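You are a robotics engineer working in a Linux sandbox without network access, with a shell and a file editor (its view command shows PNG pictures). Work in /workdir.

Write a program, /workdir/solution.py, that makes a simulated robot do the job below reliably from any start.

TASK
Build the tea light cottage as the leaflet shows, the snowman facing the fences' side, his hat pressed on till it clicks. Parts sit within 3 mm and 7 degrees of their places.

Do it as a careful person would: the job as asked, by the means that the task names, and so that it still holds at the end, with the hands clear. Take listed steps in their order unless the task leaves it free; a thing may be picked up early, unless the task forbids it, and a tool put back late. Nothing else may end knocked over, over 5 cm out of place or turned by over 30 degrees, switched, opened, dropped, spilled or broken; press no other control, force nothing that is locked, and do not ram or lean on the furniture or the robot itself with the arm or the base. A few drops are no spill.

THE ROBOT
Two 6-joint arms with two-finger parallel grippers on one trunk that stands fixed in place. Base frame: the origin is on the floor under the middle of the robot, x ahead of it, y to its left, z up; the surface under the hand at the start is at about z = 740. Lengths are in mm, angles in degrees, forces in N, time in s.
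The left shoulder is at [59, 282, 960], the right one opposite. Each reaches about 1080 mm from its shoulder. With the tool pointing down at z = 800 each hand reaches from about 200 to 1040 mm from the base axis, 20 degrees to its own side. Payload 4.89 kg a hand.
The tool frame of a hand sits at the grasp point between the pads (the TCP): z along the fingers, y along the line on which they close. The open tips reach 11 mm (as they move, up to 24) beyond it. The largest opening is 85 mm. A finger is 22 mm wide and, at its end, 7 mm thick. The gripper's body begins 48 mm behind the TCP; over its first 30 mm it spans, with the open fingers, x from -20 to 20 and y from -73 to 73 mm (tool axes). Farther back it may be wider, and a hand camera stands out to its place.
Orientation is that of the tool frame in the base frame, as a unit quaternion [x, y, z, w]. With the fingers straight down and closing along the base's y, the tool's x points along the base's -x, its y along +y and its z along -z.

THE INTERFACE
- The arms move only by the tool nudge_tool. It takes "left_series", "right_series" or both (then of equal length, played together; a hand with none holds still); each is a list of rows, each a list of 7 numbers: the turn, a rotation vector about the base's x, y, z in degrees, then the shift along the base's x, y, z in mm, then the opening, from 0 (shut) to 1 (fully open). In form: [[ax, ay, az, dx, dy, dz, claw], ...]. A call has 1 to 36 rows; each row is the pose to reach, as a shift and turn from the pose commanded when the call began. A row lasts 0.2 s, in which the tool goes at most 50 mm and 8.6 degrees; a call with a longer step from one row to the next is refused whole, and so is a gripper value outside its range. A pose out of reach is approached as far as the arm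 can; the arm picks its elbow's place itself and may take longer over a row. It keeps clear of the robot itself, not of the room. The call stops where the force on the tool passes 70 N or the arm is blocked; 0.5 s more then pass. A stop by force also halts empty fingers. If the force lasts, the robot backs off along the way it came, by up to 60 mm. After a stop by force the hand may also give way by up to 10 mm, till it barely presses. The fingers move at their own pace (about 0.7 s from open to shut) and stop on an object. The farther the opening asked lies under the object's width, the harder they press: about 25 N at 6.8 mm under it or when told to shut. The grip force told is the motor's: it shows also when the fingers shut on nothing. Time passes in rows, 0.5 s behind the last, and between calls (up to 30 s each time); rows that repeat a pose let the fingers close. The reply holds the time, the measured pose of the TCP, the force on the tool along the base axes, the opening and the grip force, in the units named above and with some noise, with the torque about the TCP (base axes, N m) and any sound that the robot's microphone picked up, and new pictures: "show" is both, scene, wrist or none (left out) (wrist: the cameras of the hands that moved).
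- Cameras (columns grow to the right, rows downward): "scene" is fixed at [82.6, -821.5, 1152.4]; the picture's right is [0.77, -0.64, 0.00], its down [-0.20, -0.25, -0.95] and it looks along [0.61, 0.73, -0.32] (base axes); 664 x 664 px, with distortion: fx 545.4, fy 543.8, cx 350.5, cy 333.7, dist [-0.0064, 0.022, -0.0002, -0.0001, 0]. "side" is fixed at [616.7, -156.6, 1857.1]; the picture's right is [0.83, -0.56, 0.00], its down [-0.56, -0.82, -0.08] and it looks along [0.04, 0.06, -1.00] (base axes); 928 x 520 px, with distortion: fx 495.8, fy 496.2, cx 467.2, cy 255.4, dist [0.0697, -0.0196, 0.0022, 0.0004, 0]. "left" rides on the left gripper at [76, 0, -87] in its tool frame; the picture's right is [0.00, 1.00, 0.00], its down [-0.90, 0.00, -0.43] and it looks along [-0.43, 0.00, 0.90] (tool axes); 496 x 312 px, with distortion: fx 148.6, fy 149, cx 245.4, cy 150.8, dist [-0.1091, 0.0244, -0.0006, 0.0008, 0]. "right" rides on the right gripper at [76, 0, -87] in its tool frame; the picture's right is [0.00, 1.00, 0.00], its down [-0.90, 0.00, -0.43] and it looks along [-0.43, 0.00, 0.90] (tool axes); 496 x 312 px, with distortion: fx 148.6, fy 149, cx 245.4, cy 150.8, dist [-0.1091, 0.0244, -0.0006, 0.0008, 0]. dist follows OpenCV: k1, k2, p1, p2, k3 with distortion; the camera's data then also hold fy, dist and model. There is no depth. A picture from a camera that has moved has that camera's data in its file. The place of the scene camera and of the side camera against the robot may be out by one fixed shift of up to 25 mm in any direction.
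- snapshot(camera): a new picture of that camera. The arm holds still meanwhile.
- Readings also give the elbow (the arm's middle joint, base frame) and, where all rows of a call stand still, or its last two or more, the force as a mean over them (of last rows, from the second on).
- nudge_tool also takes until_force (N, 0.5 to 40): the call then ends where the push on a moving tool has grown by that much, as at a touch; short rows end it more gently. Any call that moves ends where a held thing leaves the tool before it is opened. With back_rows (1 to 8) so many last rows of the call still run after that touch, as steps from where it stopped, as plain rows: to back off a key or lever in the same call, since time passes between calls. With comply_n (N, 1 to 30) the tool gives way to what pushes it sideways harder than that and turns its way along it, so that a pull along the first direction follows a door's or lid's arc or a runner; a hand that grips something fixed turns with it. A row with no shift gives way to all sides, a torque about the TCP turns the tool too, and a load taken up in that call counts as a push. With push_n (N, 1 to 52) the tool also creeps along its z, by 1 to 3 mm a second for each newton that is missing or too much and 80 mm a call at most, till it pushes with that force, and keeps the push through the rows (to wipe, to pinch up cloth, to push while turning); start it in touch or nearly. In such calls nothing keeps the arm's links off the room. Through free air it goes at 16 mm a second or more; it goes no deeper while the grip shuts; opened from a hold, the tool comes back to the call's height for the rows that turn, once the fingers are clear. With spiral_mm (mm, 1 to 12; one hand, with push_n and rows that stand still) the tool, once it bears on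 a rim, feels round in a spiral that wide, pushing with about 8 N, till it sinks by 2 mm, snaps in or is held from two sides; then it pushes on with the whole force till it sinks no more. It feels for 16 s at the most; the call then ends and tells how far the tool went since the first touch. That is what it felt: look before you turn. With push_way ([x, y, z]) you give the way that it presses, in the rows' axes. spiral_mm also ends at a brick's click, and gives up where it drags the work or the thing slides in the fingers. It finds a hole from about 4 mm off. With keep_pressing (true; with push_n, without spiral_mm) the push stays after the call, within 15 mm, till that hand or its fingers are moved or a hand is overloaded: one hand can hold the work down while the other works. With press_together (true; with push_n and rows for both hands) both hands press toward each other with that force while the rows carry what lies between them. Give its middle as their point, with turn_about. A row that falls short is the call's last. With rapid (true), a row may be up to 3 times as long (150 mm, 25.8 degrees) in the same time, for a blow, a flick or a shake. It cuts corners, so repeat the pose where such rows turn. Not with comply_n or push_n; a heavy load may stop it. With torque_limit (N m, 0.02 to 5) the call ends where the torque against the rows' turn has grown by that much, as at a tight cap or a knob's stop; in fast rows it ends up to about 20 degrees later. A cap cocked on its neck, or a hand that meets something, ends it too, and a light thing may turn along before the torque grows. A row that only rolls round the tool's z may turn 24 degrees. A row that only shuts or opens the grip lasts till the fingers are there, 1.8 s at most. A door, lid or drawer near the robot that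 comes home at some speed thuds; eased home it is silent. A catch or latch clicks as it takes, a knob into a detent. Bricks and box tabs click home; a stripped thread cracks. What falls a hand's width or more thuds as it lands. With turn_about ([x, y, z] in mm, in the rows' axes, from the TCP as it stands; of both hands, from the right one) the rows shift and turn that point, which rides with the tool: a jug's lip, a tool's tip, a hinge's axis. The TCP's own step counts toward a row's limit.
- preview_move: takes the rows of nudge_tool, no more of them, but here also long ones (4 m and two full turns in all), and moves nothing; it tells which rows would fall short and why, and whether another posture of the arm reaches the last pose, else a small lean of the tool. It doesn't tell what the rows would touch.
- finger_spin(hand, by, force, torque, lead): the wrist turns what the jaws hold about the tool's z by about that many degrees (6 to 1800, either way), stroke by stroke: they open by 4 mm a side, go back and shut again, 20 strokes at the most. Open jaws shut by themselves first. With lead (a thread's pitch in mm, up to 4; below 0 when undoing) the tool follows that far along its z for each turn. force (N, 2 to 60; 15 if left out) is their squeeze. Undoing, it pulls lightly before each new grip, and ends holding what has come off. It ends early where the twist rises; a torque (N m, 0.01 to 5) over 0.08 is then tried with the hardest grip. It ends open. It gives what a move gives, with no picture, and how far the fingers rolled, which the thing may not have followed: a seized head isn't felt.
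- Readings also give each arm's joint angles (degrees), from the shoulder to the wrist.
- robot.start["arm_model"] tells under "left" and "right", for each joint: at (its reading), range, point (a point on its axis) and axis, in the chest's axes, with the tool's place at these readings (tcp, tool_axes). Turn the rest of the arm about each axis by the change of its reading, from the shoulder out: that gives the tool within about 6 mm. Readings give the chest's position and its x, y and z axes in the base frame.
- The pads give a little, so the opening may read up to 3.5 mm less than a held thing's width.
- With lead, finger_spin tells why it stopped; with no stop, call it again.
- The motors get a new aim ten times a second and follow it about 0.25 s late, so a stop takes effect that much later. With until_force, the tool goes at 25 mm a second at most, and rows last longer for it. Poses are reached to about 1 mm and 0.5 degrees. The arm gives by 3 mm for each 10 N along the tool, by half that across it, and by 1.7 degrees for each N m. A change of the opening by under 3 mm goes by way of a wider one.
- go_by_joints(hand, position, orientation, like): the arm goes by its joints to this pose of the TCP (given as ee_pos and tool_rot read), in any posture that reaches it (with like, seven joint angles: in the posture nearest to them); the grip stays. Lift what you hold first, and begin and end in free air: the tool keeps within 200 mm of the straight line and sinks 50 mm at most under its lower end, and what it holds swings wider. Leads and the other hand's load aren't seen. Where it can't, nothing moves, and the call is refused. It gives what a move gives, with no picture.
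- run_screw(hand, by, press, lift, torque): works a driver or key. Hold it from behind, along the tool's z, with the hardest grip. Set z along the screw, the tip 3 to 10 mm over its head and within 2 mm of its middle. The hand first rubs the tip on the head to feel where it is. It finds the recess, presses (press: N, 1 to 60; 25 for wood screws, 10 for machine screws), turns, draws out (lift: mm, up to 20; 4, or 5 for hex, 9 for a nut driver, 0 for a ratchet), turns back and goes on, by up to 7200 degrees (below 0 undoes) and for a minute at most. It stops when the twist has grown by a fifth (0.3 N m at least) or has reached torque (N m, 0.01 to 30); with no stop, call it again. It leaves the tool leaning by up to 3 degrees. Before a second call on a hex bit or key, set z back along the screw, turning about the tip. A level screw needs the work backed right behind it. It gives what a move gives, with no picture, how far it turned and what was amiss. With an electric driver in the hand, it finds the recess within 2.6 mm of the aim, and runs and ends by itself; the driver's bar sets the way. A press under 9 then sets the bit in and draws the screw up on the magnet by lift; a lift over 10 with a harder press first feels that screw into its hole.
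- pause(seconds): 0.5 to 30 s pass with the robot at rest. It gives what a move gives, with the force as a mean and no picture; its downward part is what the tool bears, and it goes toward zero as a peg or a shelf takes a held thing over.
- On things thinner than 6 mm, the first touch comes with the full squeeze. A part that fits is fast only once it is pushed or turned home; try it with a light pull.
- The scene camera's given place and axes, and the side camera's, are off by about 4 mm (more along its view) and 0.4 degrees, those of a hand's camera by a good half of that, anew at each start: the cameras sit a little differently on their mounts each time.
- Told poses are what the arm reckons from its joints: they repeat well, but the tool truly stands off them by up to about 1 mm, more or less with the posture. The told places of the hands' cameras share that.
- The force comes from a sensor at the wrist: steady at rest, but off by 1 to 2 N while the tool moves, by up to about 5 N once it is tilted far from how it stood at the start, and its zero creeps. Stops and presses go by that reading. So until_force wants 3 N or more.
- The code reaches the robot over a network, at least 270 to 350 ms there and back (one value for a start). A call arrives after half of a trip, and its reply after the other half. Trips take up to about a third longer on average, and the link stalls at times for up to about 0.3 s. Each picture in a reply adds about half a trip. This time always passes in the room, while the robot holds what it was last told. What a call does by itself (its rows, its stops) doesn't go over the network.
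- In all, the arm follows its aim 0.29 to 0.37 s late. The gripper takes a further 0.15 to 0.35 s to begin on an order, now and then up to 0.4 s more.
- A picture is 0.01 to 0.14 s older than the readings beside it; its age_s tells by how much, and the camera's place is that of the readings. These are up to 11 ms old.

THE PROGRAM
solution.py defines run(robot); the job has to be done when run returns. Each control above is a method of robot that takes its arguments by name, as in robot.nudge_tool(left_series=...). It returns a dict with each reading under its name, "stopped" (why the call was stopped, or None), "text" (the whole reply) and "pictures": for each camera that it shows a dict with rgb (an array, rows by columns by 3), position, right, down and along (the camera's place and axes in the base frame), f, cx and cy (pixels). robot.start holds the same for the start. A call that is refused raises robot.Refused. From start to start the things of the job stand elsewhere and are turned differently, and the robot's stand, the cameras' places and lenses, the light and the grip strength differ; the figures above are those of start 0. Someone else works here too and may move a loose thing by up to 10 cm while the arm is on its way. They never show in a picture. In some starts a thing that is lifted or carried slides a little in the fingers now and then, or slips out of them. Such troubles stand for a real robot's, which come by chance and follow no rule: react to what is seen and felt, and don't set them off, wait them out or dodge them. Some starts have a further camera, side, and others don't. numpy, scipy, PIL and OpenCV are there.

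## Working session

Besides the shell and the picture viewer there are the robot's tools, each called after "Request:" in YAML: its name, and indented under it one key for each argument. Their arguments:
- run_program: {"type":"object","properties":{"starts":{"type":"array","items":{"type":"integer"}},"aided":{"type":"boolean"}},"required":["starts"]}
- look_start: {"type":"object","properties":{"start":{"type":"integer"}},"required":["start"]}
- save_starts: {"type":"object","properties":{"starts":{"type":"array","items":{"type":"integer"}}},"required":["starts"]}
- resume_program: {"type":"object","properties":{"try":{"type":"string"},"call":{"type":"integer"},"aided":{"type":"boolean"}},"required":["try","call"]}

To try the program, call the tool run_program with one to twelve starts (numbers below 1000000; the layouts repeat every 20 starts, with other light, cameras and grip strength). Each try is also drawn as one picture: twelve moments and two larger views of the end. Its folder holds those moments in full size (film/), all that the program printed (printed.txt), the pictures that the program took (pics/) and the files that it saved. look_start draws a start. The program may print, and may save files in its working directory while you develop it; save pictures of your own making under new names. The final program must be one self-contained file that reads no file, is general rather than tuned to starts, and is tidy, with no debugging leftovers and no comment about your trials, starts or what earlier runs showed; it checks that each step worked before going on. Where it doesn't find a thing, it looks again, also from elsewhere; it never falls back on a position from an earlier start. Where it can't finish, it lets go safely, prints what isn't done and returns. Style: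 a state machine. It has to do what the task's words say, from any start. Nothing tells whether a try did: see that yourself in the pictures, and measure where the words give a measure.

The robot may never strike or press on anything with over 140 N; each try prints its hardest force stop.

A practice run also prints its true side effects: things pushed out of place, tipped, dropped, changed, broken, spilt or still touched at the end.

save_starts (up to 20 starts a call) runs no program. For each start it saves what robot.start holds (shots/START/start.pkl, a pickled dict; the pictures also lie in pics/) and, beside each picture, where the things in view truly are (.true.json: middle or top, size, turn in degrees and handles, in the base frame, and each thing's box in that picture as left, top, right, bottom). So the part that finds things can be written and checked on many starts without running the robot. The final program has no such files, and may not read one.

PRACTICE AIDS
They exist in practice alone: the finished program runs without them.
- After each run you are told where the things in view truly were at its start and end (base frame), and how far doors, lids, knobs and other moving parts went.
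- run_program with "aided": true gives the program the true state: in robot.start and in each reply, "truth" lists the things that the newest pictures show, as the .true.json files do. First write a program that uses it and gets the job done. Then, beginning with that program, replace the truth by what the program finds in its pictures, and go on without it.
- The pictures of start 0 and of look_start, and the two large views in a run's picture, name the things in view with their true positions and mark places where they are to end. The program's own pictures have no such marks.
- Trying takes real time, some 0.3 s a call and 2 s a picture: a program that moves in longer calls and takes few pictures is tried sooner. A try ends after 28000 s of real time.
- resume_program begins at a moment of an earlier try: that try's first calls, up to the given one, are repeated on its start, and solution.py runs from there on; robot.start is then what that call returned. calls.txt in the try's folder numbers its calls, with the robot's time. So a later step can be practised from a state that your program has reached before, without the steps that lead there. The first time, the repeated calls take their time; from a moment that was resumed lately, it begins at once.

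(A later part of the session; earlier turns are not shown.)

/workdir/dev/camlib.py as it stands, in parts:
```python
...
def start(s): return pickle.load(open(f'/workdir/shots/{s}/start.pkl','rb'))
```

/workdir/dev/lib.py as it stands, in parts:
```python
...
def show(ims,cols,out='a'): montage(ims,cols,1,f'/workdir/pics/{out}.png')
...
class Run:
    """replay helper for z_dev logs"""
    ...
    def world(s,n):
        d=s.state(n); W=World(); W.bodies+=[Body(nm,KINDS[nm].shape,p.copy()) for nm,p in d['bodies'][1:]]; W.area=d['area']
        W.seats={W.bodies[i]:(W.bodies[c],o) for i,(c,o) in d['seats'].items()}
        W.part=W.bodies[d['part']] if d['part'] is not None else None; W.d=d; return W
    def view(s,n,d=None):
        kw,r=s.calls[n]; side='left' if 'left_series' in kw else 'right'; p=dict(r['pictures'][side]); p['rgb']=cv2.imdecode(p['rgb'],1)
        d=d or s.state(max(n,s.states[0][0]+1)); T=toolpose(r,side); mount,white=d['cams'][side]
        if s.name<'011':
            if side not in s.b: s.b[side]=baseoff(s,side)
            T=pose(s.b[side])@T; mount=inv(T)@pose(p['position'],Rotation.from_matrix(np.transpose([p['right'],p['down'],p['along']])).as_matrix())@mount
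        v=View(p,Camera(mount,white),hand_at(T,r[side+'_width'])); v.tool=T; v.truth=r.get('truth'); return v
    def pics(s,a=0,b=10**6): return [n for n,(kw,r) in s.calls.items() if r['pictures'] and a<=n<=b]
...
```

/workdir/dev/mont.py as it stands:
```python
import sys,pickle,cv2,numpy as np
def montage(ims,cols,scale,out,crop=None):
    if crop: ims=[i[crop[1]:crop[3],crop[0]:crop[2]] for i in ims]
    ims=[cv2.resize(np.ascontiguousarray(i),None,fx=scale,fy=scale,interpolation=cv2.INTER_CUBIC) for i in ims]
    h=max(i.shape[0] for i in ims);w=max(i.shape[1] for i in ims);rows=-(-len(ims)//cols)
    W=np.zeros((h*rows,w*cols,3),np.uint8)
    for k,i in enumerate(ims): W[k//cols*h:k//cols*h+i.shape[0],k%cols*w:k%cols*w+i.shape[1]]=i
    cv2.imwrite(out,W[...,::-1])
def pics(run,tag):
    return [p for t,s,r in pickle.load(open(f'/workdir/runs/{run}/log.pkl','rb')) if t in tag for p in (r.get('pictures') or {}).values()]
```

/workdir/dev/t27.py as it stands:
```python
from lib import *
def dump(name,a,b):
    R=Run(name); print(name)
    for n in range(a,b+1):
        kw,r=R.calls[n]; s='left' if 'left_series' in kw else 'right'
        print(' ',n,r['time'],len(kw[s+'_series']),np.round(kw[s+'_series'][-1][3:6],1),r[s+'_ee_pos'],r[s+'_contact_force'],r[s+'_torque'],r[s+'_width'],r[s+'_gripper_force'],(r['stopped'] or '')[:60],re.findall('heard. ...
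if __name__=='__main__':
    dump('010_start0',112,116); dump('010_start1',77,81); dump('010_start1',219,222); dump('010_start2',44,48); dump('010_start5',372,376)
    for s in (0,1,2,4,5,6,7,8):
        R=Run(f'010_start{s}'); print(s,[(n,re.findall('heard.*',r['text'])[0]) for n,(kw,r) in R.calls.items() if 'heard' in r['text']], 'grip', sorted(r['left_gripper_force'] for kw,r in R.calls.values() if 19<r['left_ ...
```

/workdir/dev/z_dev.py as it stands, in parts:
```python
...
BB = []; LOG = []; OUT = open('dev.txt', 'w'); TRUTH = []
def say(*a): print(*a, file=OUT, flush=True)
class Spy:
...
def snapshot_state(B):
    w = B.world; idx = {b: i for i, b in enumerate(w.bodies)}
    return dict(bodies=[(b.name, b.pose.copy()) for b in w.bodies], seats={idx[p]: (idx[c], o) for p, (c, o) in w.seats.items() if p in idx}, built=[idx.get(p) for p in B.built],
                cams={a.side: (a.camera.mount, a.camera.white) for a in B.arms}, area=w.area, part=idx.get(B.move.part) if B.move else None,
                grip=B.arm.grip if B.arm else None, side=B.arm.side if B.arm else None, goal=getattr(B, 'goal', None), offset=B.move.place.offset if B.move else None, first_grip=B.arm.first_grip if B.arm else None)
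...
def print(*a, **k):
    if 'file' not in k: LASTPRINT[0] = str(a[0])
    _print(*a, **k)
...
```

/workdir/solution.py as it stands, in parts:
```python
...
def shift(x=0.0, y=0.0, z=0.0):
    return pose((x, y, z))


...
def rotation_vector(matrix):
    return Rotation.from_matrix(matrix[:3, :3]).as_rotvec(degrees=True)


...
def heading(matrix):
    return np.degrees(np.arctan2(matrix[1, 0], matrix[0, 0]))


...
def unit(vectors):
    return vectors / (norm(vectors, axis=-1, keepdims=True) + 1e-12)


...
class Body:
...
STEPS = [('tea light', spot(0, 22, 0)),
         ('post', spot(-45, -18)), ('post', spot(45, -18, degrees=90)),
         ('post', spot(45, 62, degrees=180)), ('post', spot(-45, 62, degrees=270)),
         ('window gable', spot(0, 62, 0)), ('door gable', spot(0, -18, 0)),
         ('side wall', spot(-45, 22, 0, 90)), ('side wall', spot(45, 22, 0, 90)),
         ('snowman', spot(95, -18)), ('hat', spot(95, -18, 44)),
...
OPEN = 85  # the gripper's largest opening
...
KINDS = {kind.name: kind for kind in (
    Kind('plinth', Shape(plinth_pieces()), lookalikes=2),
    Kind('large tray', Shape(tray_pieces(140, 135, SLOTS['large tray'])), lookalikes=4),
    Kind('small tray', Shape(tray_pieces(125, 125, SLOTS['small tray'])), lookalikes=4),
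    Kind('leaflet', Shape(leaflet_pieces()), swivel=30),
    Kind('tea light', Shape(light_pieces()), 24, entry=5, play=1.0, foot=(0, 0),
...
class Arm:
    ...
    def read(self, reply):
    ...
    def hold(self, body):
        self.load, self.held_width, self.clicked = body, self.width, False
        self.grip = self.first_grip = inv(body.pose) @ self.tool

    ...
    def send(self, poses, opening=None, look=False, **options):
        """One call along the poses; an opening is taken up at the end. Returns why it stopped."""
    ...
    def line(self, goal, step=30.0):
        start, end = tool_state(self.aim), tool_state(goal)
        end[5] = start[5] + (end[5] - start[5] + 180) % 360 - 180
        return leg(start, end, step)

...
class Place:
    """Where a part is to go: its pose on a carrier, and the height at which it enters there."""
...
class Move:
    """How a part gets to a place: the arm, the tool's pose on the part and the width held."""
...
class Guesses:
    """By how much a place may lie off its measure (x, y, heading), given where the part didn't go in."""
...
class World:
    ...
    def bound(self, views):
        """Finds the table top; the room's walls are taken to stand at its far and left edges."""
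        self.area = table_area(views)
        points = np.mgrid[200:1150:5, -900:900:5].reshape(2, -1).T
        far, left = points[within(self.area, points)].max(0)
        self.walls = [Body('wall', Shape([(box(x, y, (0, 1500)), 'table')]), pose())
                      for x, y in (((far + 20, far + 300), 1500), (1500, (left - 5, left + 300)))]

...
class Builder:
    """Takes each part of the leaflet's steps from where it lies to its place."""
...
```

```bash
cd /workdir/dev && export OMP_NUM_THREADS=1 OPENBLAS_NUM_THREADS=1 && cat > t40.py <<'E'
from lib import *
from t27 import dump
dump('011_start7',160,176)
R=Run('011_start7')
ims=[]
for n in R.pics(150,178):
    v=R.view(n); print(n,[ (t['name'][-12:],t['centre'],t['tilt']) for t in v.truth if t['tilt']>1.5 or 'wall' in t['name']])
    W=R.world(n+1)
    im=cv2.resize(v.rgb[40:240,130:370],None,fx=2,fy=2,interpolation=cv2.INTER_CUBIC); cv2.putText(im,str(n),(2,14),0,.5,(0,0,255),1); ims.append(im)
show(ims,3)
E
python3 t40.py
```

```text
011_start7
  160 471.4 21 [ -61.1 -346.2   99.1] [531.0, -31.1, 953.0] [-0.1, 0.4, -0.3] [-0.07, 0.02, 0.02] 6.0 22.0  []
  161 474.7 9 [ 11.4   2.7 -28.7] [542.8, -28.8, 924.3] [0.4, -0.9, -0.3] [0.12, 0.06, 0.03] 6.0 22.0  []
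  162 476.4 1 [-0.3  0.3 -3.6] [542.1, -27.5, 920.8] [1.1, -0.4, -0.5] [0.08, 0.17, 0.0] 6.0 21.9  []
  163 477.6 1 [ 0.3 -0.9 -0.1] [542.7, -28.9, 921.1] [0.9, 0.1, 0.2] [0.0, 0.14, 0.02] 6.0 22.3  []
  164 478.7 1 [-0.3  0.5 -0.4] [542.7, -28.7, 920.1] [0.6, 0.3, 0.6] [-0.04, 0.08, 0.02] 6.0 22.0  []
  165 479.9 1 [-0.3  0.3  0.6] [541.7, -28.6, 920.9] [0.7, -0.3, -0.1] [0.05, 0.11, 0.01] 6.0 22.3  []
  166 481.8 27 [  0.    0.  -85.5] [541.6, -28.4, 917.8] [0.4, -0.3, -0.5] [0.06, 0.07, -0.01] 6.0 22.1 stopped in row 6 (left hand): the force on the tool changed  []
  167 485.4 25 [  0.    0.  -82.5] [542.1, -26.7, 872.5] [0.0, 2.4, 0.9] [0.05, 0.09, 0.03] 6.0 22.3 stopped in row 14 (left hand): the force on the tool changed []
  168 488.4 10 [ 0.   0.  49.2] [541.8, -28.5, 921.7] [0.6, 0.4, -0.2] [-0.07, 0.12, 0.0] 6.0 22.4  []
  169 489.9 3 [ 0.5 -0.4  3. ] [542.7, -28.9, 924.6] [0.8, 0.0, -0.6] [0.02, 0.13, 0.01] 6.0 22.7  []
  170 491.6 1 [-0.1  0.3 -3.1] [542.8, -28.9, 921.5] [0.9, -0.2, -0.9] [0.02, 0.15, 0.01] 6.0 22.2  []
  171 492.7 1 [-0.2  0.3 -0. ] [542.0, -27.7, 921.5] [1.1, 0.2, -0.8] [-0.02, 0.18, 0.01] 6.0 22.7  []
  172 493.8 1 [ 0.6 -0.9 -0. ] [542.8, -29.3, 921.3] [0.5, -0.1, -0.1] [0.02, 0.08, 0.0] 6.0 22.7  []
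  173 495.0 1 [-0.2  0.7  0.2] [543.0, -28.3, 921.4] [0.3, -0.2, -0.5] [0.03, 0.04, 0.0] 6.0 22.1  []
  174 498.8 28 [  0.   0. -84.] [543.2, -28.5, 874.3] [0.4, 0.4, 0.2] [-0.02, 0.09, 0.02] 6.0 22.0 stopped in row 15 (left hand): the force on the tool changed []
  175 502.6 15 [  0.    0.  -37.5] [542.8, -28.6, 846.2] [0.8, 0.5, 1.0] [-0.13, 0.13, 0.02] 6.0 22.8 stopped in row 15 (left hand): the force on the tool changed []
  176 504.4 2 [0. 0. 0.] [542.8, -28.6, 846.1] [0.4, -0.1, -0.4] [0.01, 0.07, 0.01] 14.0 0.0  []
152 [('ge side wall', [624.0, 199.0, 785.0], 0), ('ge side wall', [593.0, 315.0, 785.0], 0), ('gingham roof', [526.0, -511.0, 791.0], 7)]
153 [('ge side wall', [624.0, 199.0, 785.0], 0), ('ge side wall', [593.0, 315.0, 785.0], 0), ('gingham roof', [526.0, -511.0, 791.0], 7)]
154 [('ge side wall', [624.0, 199.0, 785.0], 0), ('ge side wall', [593.0, 315.0, 785.0], 0), ('gingham roof', [526.0, -511.0, 791.0], 7)]
160 [('ge side wall', [624.0, 199.0, 785.0], 0), ('ge side wall', [531.0, -32.0, 909.0], 0), ('gingham roof', [526.0, -511.0, 791.0], 7)]
161 [('ge side wall', [624.0, 199.0, 785.0], 0), ('ge side wall', [543.0, -30.0, 880.0], 0), ('gingham roof', [526.0, -511.0, 791.0], 7)]
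169 [(' corner post', [554.0, -75.0, 797.0], 12), (' corner post', [642.0, -53.0, 797.0], 11), ('door gable', [600.0, -69.0, 820.0], 12), ('ge side wall', [624.0, 199.0, 785.0], 0), ('ge side wall', [547.0, -45.0, 891.0], 51), ('gingham roof', [526.0, -511.0, 791.0], 7)]
178 [(' corner post', [562.0, -110.0, 770.0], 90), (' corner post', [651.0, -89.0, 770.0], 90), ('door gable', [611.0, -118.0, 770.0], 90), ('ge side wall', [624.0, 199.0, 785.0], 0), ('ge side wall', [547.0, -45.0, 811.0], 44), ('gingham roof', [526.0, -511.0, 791.0], 7)]
```

View /workdir/pics/a.png

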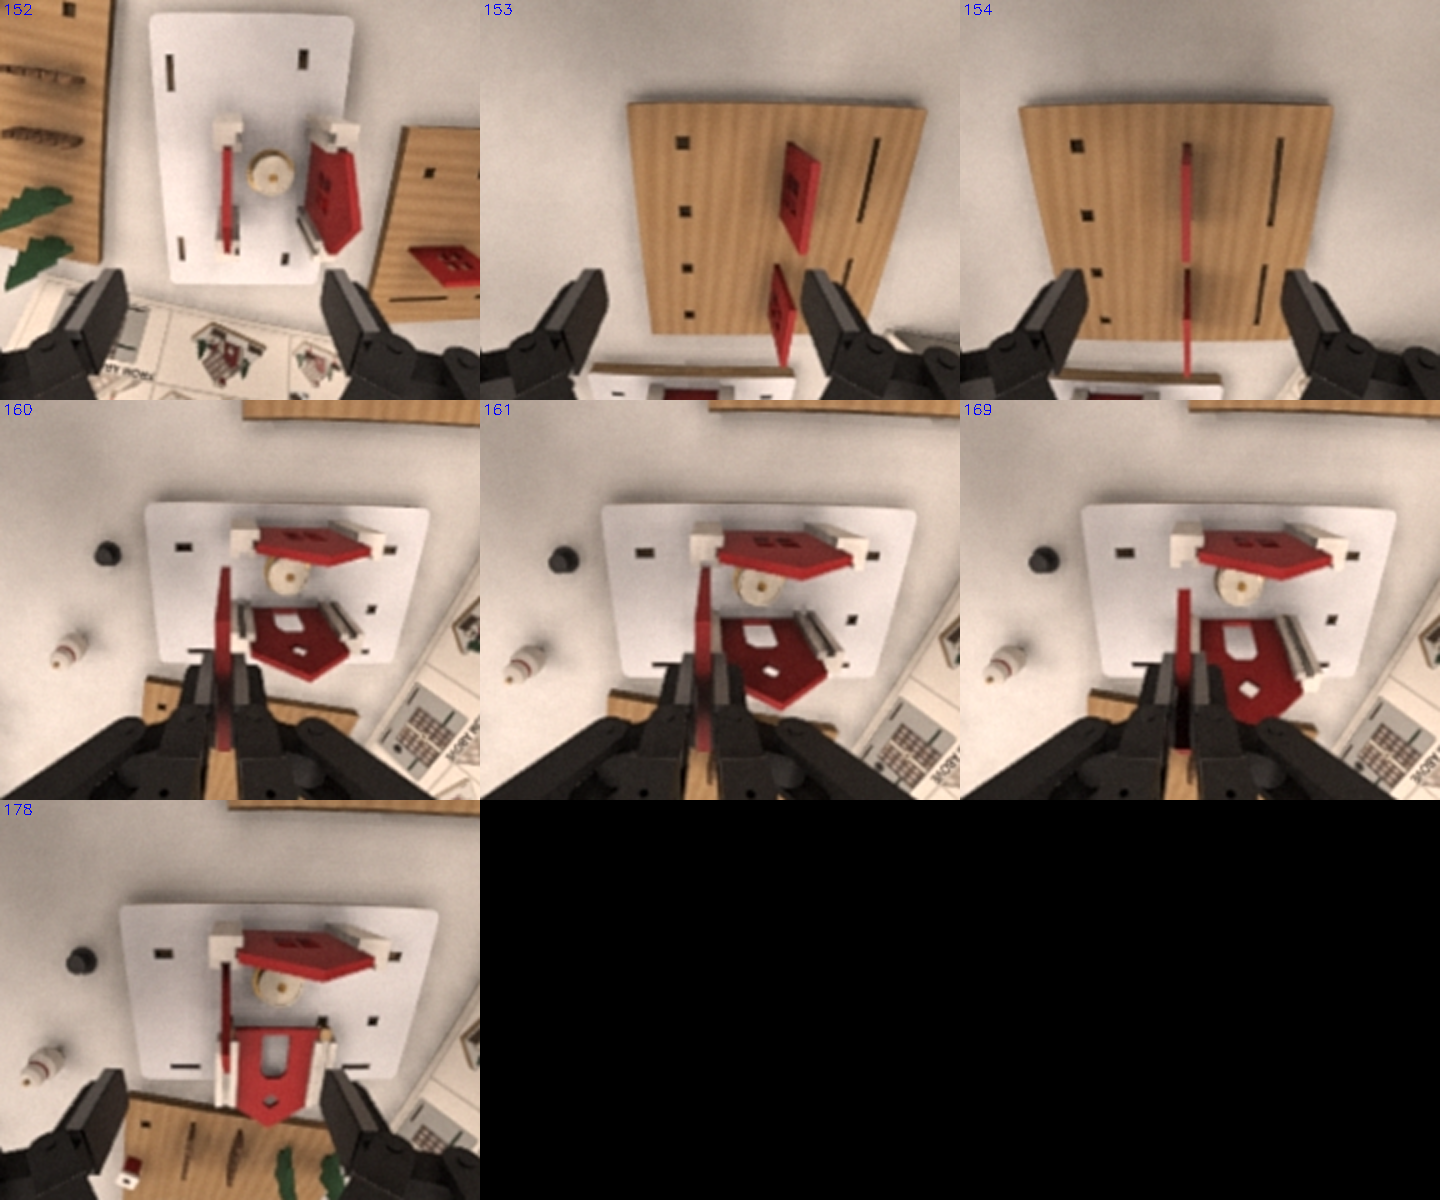

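```bash
cd /workdir/dev && export OMP_NUM_THREADS=1 OPENBLAS_NUM_THREADS=1 && cat > t41.py <<'E'
from lib import *
from t27 import dump
for name in ('011_start7','011_start2'):
    R=Run(name); aim={s:np.array(R.start[s+'_ee_pos']) for s in ('left','right')}; prev=None
    print(name)
    for n,(kw,r) in R.calls.items():
        s='left' if 'left_series' in kw else 'right'; rows=np.array(kw[s+'_series']); p=np.array(r[s+'_ee_pos'])
        if prev is not None and prev[0]==s and len(rows)==1 and n<140:
            print(n,rows[-1][3:6].round(1),rows[-1][:3].round(1),'->',(p-prev[1]).round(1), 'dj',(np.array(r[s+'_joint angles'])-prev[2]).round(1))
        prev=(s,p,np.array(r[s+'_joint angles']))
dump('011_start2',122,134)
E
python3 t41.py; awk '/=== 5 window/,/=== 6/' ../runs/011_start2/dev.txt | cut -c1-200
```

```text
011_start7
31 [ 0.1 -0.  -3.7] [ 0.  -0.   0.1] -> [ 0.2  0.3 -3.4] dj [0.  0.3 0.  0.1 0.3 0.  0. ]
32 [-0.1 -0.3 -0.3] [ 0.  -0.   0.1] -> [ 0.1  0.1 -1.1] dj [0.  0.1 0.  0.  0.2 0.  0. ]
33 [-0.2 -0.4  0.8] [ 0.  -0.   0.1] -> [-0.4 -1.   1. ] dj [ 0.  -0.2  0.   0.1 -0.1  0.   0. ]
34 [ 0.2  0.6 -0.2] [ 0.  -0.   0.1] -> [0.2 0.9 0.1] dj [ 0.   0.1  0.  -0.1 -0.1  0.  -0.5]
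50 [ 2.3  0.1 -3.7] [ 0.  -0.  -0.1] -> [ 2.4  0.3 -3.2] dj [-0.1  0.4  0.  -0.2  0.2 -0.1 -0.2]
51 [-0.1 -0.2 -0.5] [ 0.  -0.  -0.1] -> [ 0.  -0.3 -0.9] dj [0.  0.1 0.  0.1 0.1 0.1 0. ]
52 [-0.1  0.1  0.4] [ 0.  -0.  -0.1] -> [-0.1  0.   0.7] dj [ 0.  -0.1  0.  -0.1 -0.1 -0.1  0. ]
55 [0.  0.  3.3] [ 0. -0.  0.] -> [-0.3  0.2  2.7] dj [ 0.  -0.2  0.  -0.1 -0.4 -0.1  0. ]
57 [-1.8  0.3 -4.4] [-0.   0.   0.2] -> [-2.   0.8 -4.5] dj [0.  0.1 0.  0.6 0.6 0.  0.1]
58 [ 0.3 -0.7  0.1] [-0.   0.   0.2] -> [ 1.2 -0.3  0. ] dj [ 0.   0.1  0.  -0.2 -0.1  0.   0.4]
59 [-1.  -0.2  0.1] [-0.   0.  -0.3] -> [-1.6 -0.5 -0.2] dj [ 0.1 -0.1  0.   0.2  0.1  0.  -0.3]
60 [0.7 0.1 0.3] [-0.   0.   0.2] -> [ 1.1 -0.5  0.2] dj [ 0.   0.1  0.  -0.3 -0.1  0.   0.4]
75 [ 0.2  0.4 -3.9] [-0.   0.  -0.1] -> [ 0.5  1.2 -3.5] dj [-0.1  0.2  0.   0.2  0.4  0.  -0.1]
76 [-0.3 -0.8 -0.4] [-0.   0.  -0.1] -> [-0.7 -1.1 -0.2] dj [0.1 0.  0.  0.  0.  0.  0.1]
77 [ 0.4  0.3 -0.2] [-0.   0.  -0.1] -> [0.1 0.  0. ] dj [0. 0. 0. 0. 0. 0. 0.]
78 [ 0.3  0.3 -0.2] [-0.   0.  -0.1] -> [ 0.3  0.1 -0.9] dj [0.  0.1 0.  0.  0.1 0.  0. ]
93 [-0.4 -0.5 -3.9] [ 0.  -0.  -0.2] -> [-0.6 -0.9 -4. ] dj [0.1 0.3 0.  0.2 0.4 0.  0. ]
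94 [0.2 0.4 0.1] [ 0.  -0.  -0.2] -> [0.1 0.1 0. ] dj [ 0.   0.   0.   0.   0.   0.  -0.5]
95 [0.1 0.3 0.1] [ 0.  -0.   0.4] -> [ 0.6  1.2 -0.2] dj [-0.1  0.   0.   0.   0.1  0.   0.4]
96 [-0.5 -0.9  0.3] [ 0.  -0.  -0.2] -> [-0.5 -0.9  1.2] dj [ 0.1 -0.1  0.  -0.1 -0.2  0.   0.1]
110 [-1.2 -0.8 -3. ] [-0. -0. -0.] -> [-1.5 -0.5 -3. ] dj [0.2 0.2 0.  0.2 0.5 0.  0.1]
111 [ 0.3 -0.3  0. ] [-0.  0. -0.] -> [ 1.  -0.4  0. ] dj [-0.1  0.1  0.  -0.2 -0.1  0.   0. ]
112 [-0.7  0.1  0. ] [-0.  0. -0.] -> [-1.   0.3  1.1] dj [ 0.  -0.2  0.   0.2  0.   0.   0. ]
113 [ 0.3 -0.2 -1.1] [-0. -0. -0.] -> [ 0.   0.2 -1.5] dj [0.  0.1 0.  0.  0.1 0.  0. ]
127 [ 0.3 -0.5 -3.7] [-0.   0.  -0.2] -> [ 0.  -0.2 -2.7] dj [0.  0.1 0.  0.3 0.4 0.  0. ]
128 [ 0.3 -0.3 -1. ] [-0.   0.  -0.2] -> [ 0.9 -0.1 -1.3] dj [ 0.   0.2  0.  -0.1  0.1  0.  -0.6]
129 [-0.6 -0.2  0.3] [-0.   0.   0.3] -> [-1.3 -0.9  0.4] dj [ 0.1 -0.1  0.   0.1  0.   0.   0.7]
130 [ 0.7  0.7 -0.1] [-0.   0.  -0.3] -> [ 1.3  0.7 -0.4] dj [-0.1  0.1  0.  -0.1  0.   0.  -0.7]
011_start2
31 [-0.3  0.1 -3.5] [-0.  0. -0.] -> [-0.9  0.5 -3.8] dj [0.1 0.2 0.  0.2 0.4 0.  0. ]
32 [ 0.6 -0.4  0.3] [-0.  0. -0.] -> [ 0.8 -0.7  0.7] dj [-0.1  0.   0.  -0.1 -0.1  0.   0. ]
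33 [-0.2  0.3 -0.4] [-0.  0. -0.] -> [-0.2  0.2 -0.3] dj [0.  0.  0.  0.1 0.1 0.  0. ]
48 [ 0.3  0.5 -3.7] [-0.  -0.  -0.3] -> [ 0.6  0.8 -4.1] dj [-0.1  0.3  0.   0.1  0.5  0.  -0.7]
49 [-0.3 -0.3  0.4] [-0.  -0.   0.3] -> [-0.5 -1.   1.4] dj [ 0.1 -0.1  0.   0.  -0.1  0.   0.7]
50 [ 0.   0.7 -1. ] [-0.  -0.  -0.3] -> [ 0.5  0.9 -1.5] dj [-0.1  0.1  0.   0.   0.1  0.  -0.6]
51 [-0.5 -0.2  0.5] [-0.  -0.   0.2] -> [-1.3  0.   0.3] dj [ 0.1 -0.1  0.   0.3  0.1  0.   0. ]
66 [ 0.1  1.9 -4. ] [0.  0.  0.1] -> [ 0.   1.6 -4.1] dj [-0.1  0.1  0.   0.5  0.5  0.   0.4]
67 [0.1 0.3 0.1] [ 0.   0.  -0.3] -> [ 0.1  0.1 -0.2] dj [ 0.   0.   0.   0.   0.  -0.1 -0.5]
85 [-0.2 -1.5 -2.6] [ 0. -0.  0.] -> [ 0.3 -1.1 -3. ] dj [-0.2  0.3  0.   0.  -0.1 -0.4 -0.2]
86 [-0.1 -0.9  0.4] [ 0. -0. -0.] -> [-0.7 -1.   1.3] dj [-0.1 -0.2  0.   0.2 -0.1  0.   0. ]
87 [ 0.6  0.1 -0.9] [ 0. -0. -0.] -> [ 0.9 -0.5 -1.2] dj [ 0.   0.1  0.  -0.1  0.1  0.  -0.1]
88 [-0.3  0.6  0.3] [ 0. -0. -0.] -> [-0.2  1.6 -0.1] dj [ 0.1  0.1  0.  -0.1 -0.1  0.   0.1]
104 [ 0.1 -1.3 -3.3] [-0. -0. -0.] -> [ 0.1 -1.4 -3. ] dj [ 0.1  0.3  0.  -0.1  0.2  0.   0.1]
107 [0. 0. 3.] [-0. -0.  0.] -> [0.  0.  2.1] dj [ 0.  -0.1  0.  -0.2 -0.4  0.   0. ]
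109 [ 0.   2.3 -3.2] [ 0. -0. -0.] -> [ 0.4  2.1 -3.1] dj [-0.2  0.   0.   0.4  0.4  0.  -0.1]
110 [-0.4  0.2 -0.1] [ 0.  -0.   0.1] -> [0. 0. 0.] dj [0. 0. 0. 0. 0. 0. 0.]
111 [-0.4  0.2 -0.1] [ 0. -0.  0.] -> [-0.9  0.7  0.3] dj [ 0.  -0.1  0.   0.3  0.2  0.   0. ]
112 [ 0.5 -0.5 -0.4] [ 0. -0.  0.] -> [ 0.8 -0.5 -0.4] dj [ 0.   0.2  0.  -0.3 -0.2  0.   0. ]
127 [ 0.2 -0.6  8.2] [-0.  -0.   0.1] -> [0.  0.  7.9] dj [ 0.  -0.1  0.  -1.1 -1.1  0.   0. ]
128 [ 0.2 -0.6  0.3] [-0.  -0.   0.1] -> [ 0.2 -1.3  1.1] dj [ 0.   0.2  0.  -0.5 -0.3  0.   0. ]
129 [ 0.   0.7 -0.8] [-0.  -0.   0.1] -> [ 0.5  0.9 -1.2] dj [0.  0.1 0.  0.1 0.1 0.  0. ]
130 [-0.5 -0.2  0.4] [-0.  -0.   0.1] -> [-0.8  0.4  0.1] dj [ 0.  -0.3  0.   0.5  0.2  0.   0. ]
011_start2
  122 378.1 2 [0. 0. 0.] [688.6, 354.2, 861.3] [-0.6, 0.1, 0.2] [0.0, -0.11, 0.02] 6.0 38.9  []
  123 379.9 4 [ 0.  0. 25.] [688.6, 353.7, 886.2] [-0.3, -0.1, -0.6] [0.0, -0.05, 0.01] 6.0 38.9  []
  124 384.9 20 [  89.9 -389.7  123.4] [778.3, -36.4, 1010.1] [-0.5, -0.2, 0.2] [0.01, -0.07, 0.02] 6.0 38.7  []
  125 386.5 3 [  0.   0. -25.] [778.3, -36.3, 984.7] [-0.8, 0.1, -0.1] [-0.02, -0.11, 0.04] 6.0 38.3  []
  126 389.6 8 [-12.8  -0.2 -25.4] [766.0, -36.7, 959.1] [-0.5, -0.1, 0.3] [0.01, -0.06, 0.03] 6.0 38.9  []
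  127 391.2 1 [ 0.2 -0.6  8.2] [766.0, -36.7, 967.0] [-0.4, 0.1, -0.2] [0.0, -0.05, 0.01] 6.0 39.0  []
  128 392.3 1 [ 0.2 -0.6  0.3] [766.2, -38.0, 968.1] [-0.4, 0.4, -0.4] [-0.05, -0.05, 0.0] 6.0 38.9  []
  129 393.4 1 [ 0.   0.7 -0.8] [766.7, -37.1, 966.9] [-0.3, 0.0, -0.2] [0.0, -0.03, 0.01] 6.0 39.2  []
  130 394.6 1 [-0.5 -0.2  0.4] [765.9, -36.7, 967.0] [-0.8, -0.1, -0.1] [0.03, -0.1, 0.02] 6.0 39.2  []
  131 401.1 28 [  0.   0. -84.] [766.2, -36.6, 882.9] [-0.1, 0.3, 0.0] [-0.02, -0.07, 0.01] 6.0 39.0  []
  132 402.7 2 [0. 0. 0.] [765.7, -37.4, 883.2] [-0.8, 0.6, 0.3] [-0.09, -0.1, 0.02] 13.9 0.1  []
  133 404.4 4 [ 0.  -0.5 45. ] [765.8, -37.7, 928.4] [-0.3, 0.1, -0.5] [-0.02, -0.03, 0.0] 13.9 0.1  []
  134 407.2 5 [ 0.  -0.4 30. ] [766.1, -37.9, 958.6] [-0.3, 0.3, 0.0] [-0.05, -0.04, 0.0] 85.2 0.0  []
c116 choose->LOOK 0s === 5 window gable left cost 2.0 final True
c118 look->PICK 0s [688.9 355.2 747. ] l0 [err [ 0. -0.  1.] yaw -0 tilt 0/0] slant 0 w6
c123 pick->CARRY 0s w 6.0
    load foot[-0.3  0.1  3.2] rot[-0.  -0.1  0.3] [err [0.3 0.5 2.2] yaw -0 tilt 0/0]
    load foot[ 1.1  0.2 15. ] rot[-0.1  0.5  0.3] [err [  0.    1.  -10.2] yaw -0 tilt 1/0]
      landed [-0.9  0.1 -6.4] 0.5
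c131 seat->CHECK 0s height -6.4 side [-0.9  0.1] 0.5
    placed window gable d1.4 a2.0 [ 1.6 -0.   1.3] [-0.3 -2.   0. ] q0.91
    in_place True sh0.81
c134 check->CHOOSE 0s 
c134 choose->LOOK 0s === 6 door gable left cost 1.5 final True
```

```bash
cd /workdir && cat > dev/y_resume.py <<'E'

# ======== DEV: rebuild the Builder from a logged moment ========
def restore(robot, run, call):
    L = pickle.load(open(f'/workdir/runs/{run}/log.pkl', 'rb'))
    d = [x for x in L if x[0] == 'state' and x[1] <= call][-1][3]
    start = dict(L[0][3]); start.update({k: v for k, v in robot.start.items() if k != 'pictures'})
    fake = dict(right=(1, 0, 0), down=(0, 1, 0), along=(0, 0, 1), position=(0, 0, 0))
    start['pictures'] = dict(left=fake, right=fake)
    spy = Spy(robot); spy.start = start; spy.n = call
    LOG.append(('start', 0, None, L[0][3]))
    B = Builder(spy); W = B.world; BB.append(B)
    W.bodies += [Body(nm, KINDS[nm].shape, p.copy()) for nm, p in d['bodies'][1:]]
    area = d['area']; globals()['table_area'], keep = (lambda v: area), table_area; W.bound([]); globals()['table_area'] = keep
    W.seats = {W.bodies[i]: (W.bodies[c], o) for i, (c, o) in d['seats'].items()}
    B.built = [W.bodies[i] for i in d['built']]
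    for a in B.arms:
        a.camera.mount, a.camera.white = d['cams'][a.side]
        a.opening = OPEN if a.width > 84 else a.width
        if a.side == d['side']: B.arm = a
    if d['part'] is not None and B.arm.reply[B.arm.side + '_gripper_force'] > 5:
        part, a = W.bodies[d['part']], B.arm
        a.hold(part); a.grip, a.first_grip, a.opening = d['grip'], d['first_grip'], 0
        a.read(start)
        name, offset = STEPS[len(B.built)]
        outward = unit((offset[:3, 3] - STEPS[0][1][:3, 3]) * (1, 1, 0))
        B.move = Move(part, Place(B.plinth, d['offset'], KINDS[name].entry, True, 12 * outward), a, a.grip, a.width, 0)
        B.goal, B.guesses = d['goal'], Guesses(KINDS[name])
    LOG.append(('state', call, 'restore', snapshot_state(B)))
    return B
def experiment(body):
    def run(robot):
        try: body(robot)
        except Exception: say(traceback.format_exc()); print(traceback.format_exc()[-600:])
        finally: pickle.dump(LOG, open('log.pkl', 'wb'))
    return run
E
cat > dev/e5.py <<'E'
def body(robot):
    np.set_printoptions(precision=2)
    B = restore(robot, '011_start7', 161); a = B.arm
    def dev(tag):
        e = inv(B.goal) @ a.load.pose; d = (a.tool - a.aim)[:3, 3]
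        say(tag, a.reply['time'], 'dev', d, rotation_vector(a.tool @ inv(a.aim)), 'foot', e[:3, 3], round(heading(e), 2), 'F', a.reply['left_contact_force'], a.reply['left_torque'])
    base = shift(z=76 + 12) @ B.goal @ a.grip
    a.send(a.line(base, 5)); dev('start')
    for k in range(10): a.send([a.aim]); dev('hold1')
    for k in range(4): a.send([a.aim] * 15); dev('hold15')
    for rep in range(3):
        for k in range(4): a.send(a.line(shift(z=-2) @ a.aim, 0.4)); dev('slow')
        a.send(a.line(base, 3)); dev('up')
    for rep in range(5):
        a.send(a.line(shift(z=-8) @ a.aim, 0.4)); dev('slow8')
        a.send(a.line(base, 3)); dev('up')
    for v in (0, 0.6, -0.6, 1.2, -1.2, 1.8, -1.8):
      for u in (0,):
        top = shift(z=76 + 3) @ B.goal @ shift(u, v) @ a.grip
        a.send(a.line(top, 3)); dev(f'--- {u} {v}')
        st = a.send(a.line(shift(z=-9) @ a.aim, 0.35), until_force=3); dev('peck ' + str(bool(st)))
        a.send([a.aim] * 4, look=True); dev('rest')
        say([(t['name'][-9:], t['centre'], t['tilt']) for t in TRUTH if t['tilt'] > 0.5 and 'roof' not in t['name']])
        a.send(a.line(top, 3))
    for u in (0.8, -0.8, 1.5, -1.5, 2.2, -2.2):
        v = 0
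        top = shift(z=76 + 3) @ B.goal @ shift(u, v) @ a.grip
        a.send(a.line(top, 3)); dev(f'--- {u} {v}')
        st = a.send(a.line(shift(z=-9) @ a.aim, 0.35), until_force=3); dev('peck ' + str(bool(st)))
        a.send([a.aim] * 4, look=True); dev('rest')
        say([(t['name'][-9:], t['centre'], t['tilt']) for t in TRUTH if t['tilt'] > 0.5 and 'roof' not in t['name']])
        a.send(a.line(top, 3))
run = experiment(body)
E
cat src/*.py dev/z_dev.py dev/y_resume.py dev/e5.py > solution.py; grep -n "^ *161\b" runs/011_start7/calls.txt | cut -c1-200; head -3 runs/011_start7/calls.txt | cut -c1-200
```

```text
161:161 474.7 s nudge_tool
1 3.9 s nudge_tool
2 8.1 s nudge_tool
3 10.9 s nudge_tool
```

Request:
resume_program:
  try: "011_start7"
  call: 161
  aided: true

```text
start 7: the program ran to its end; ended at 693 s after 92 calls; force stops 0; side effects: cottage side1 is still touched; picture: runs/012_start7/film.png
truly, at the start (base frame, mm): cottage plinth middle [592.0, -39.0, 752.0], turned 14.0 degrees; battery tea light middle [640.0, -493.0, 757.0], turned 180.0 degrees; grooved corner post middle [497.0, 323.0, 789.0], turned -75.0 degrees; grooved corner post middle [513.0, 263.0, 789.0], turned -75.0 degrees; grooved corner post middle [529.0, 203.0, 789.0], turned -75.0 degrees; grooved corner post middle [545.0, 143.0, 789.0], turned -75.0 degrees; door gable middle [696.0, 218.0, 807.0], turned -75.0 degrees; window gable middle [665.0, 334.0, 807.0], turned -75.0 degrees; cottage side wall middle [624.0, 199.0, 785.0], turned -75.0 degrees; standing fir middle [722.0, -229.0, 796.0], turned -88.0 degrees; picket fence middle [602.0, -234.0, 768.0], turned -88.0 degrees; cottage side wall middle [593.0, 315.0, 785.0],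 turned -75.0 degrees; standing fir middle [662.0, -232.0, 796.0], turned -88.0 degrees; picket fence middle [547.0, -237.0, 768.0], turned -88.0 degrees; gingham roof middle [526.0, -511.0, 791.0], turned 84.0 degrees; red chimney middle [483.0, -295.0, 770.0], turned 75.0 degrees
truly, at the end (base frame, mm): cottage plinth middle [592.0, -39.0, 752.0], turned 14.0 degrees; battery tea light middle [586.0, -18.0, 777.0], turned 176.0 degrees; grooved corner post middle [553.0, -68.0, 792.0], turned 14.0 degrees; grooved corner post middle [640.0, -46.0, 792.0], turned 104.0 degrees; grooved corner post middle [621.0, 32.0, 792.0], turned -166.0 degrees; grooved corner post middle [533.0, 10.0, 792.0], turned -77.0 degrees; door gable middle [596.0, -57.0, 821.0], turned 14.0 degrees; window gable middle [578.0, 21.0, 821.0], turned 14.0 degrees; cottage side wall middle [624.0, 199.0, 785.0], turned -75.0 degrees; standing fir middle [722.0, -229.0, 796.0], turned -88.0 degrees; picket fence middle [602.0, -234.0, 768.0], turned -88.0 degrees; cottage side wall middle [542.0, -26.0, 877.0], turned -76.0 degrees; standing fir middle [662.0, -232.0, 796.0], turned -88.0 degrees; picket fence middle [547.0, -237.0, 768.0], turned -88.0 degrees; gingham roof middle [526.0, -511.0, 791.0], turned 84.0 degrees; red chimney middle [483.0, -295.0, 770.0], turned 75.0 degrees
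```

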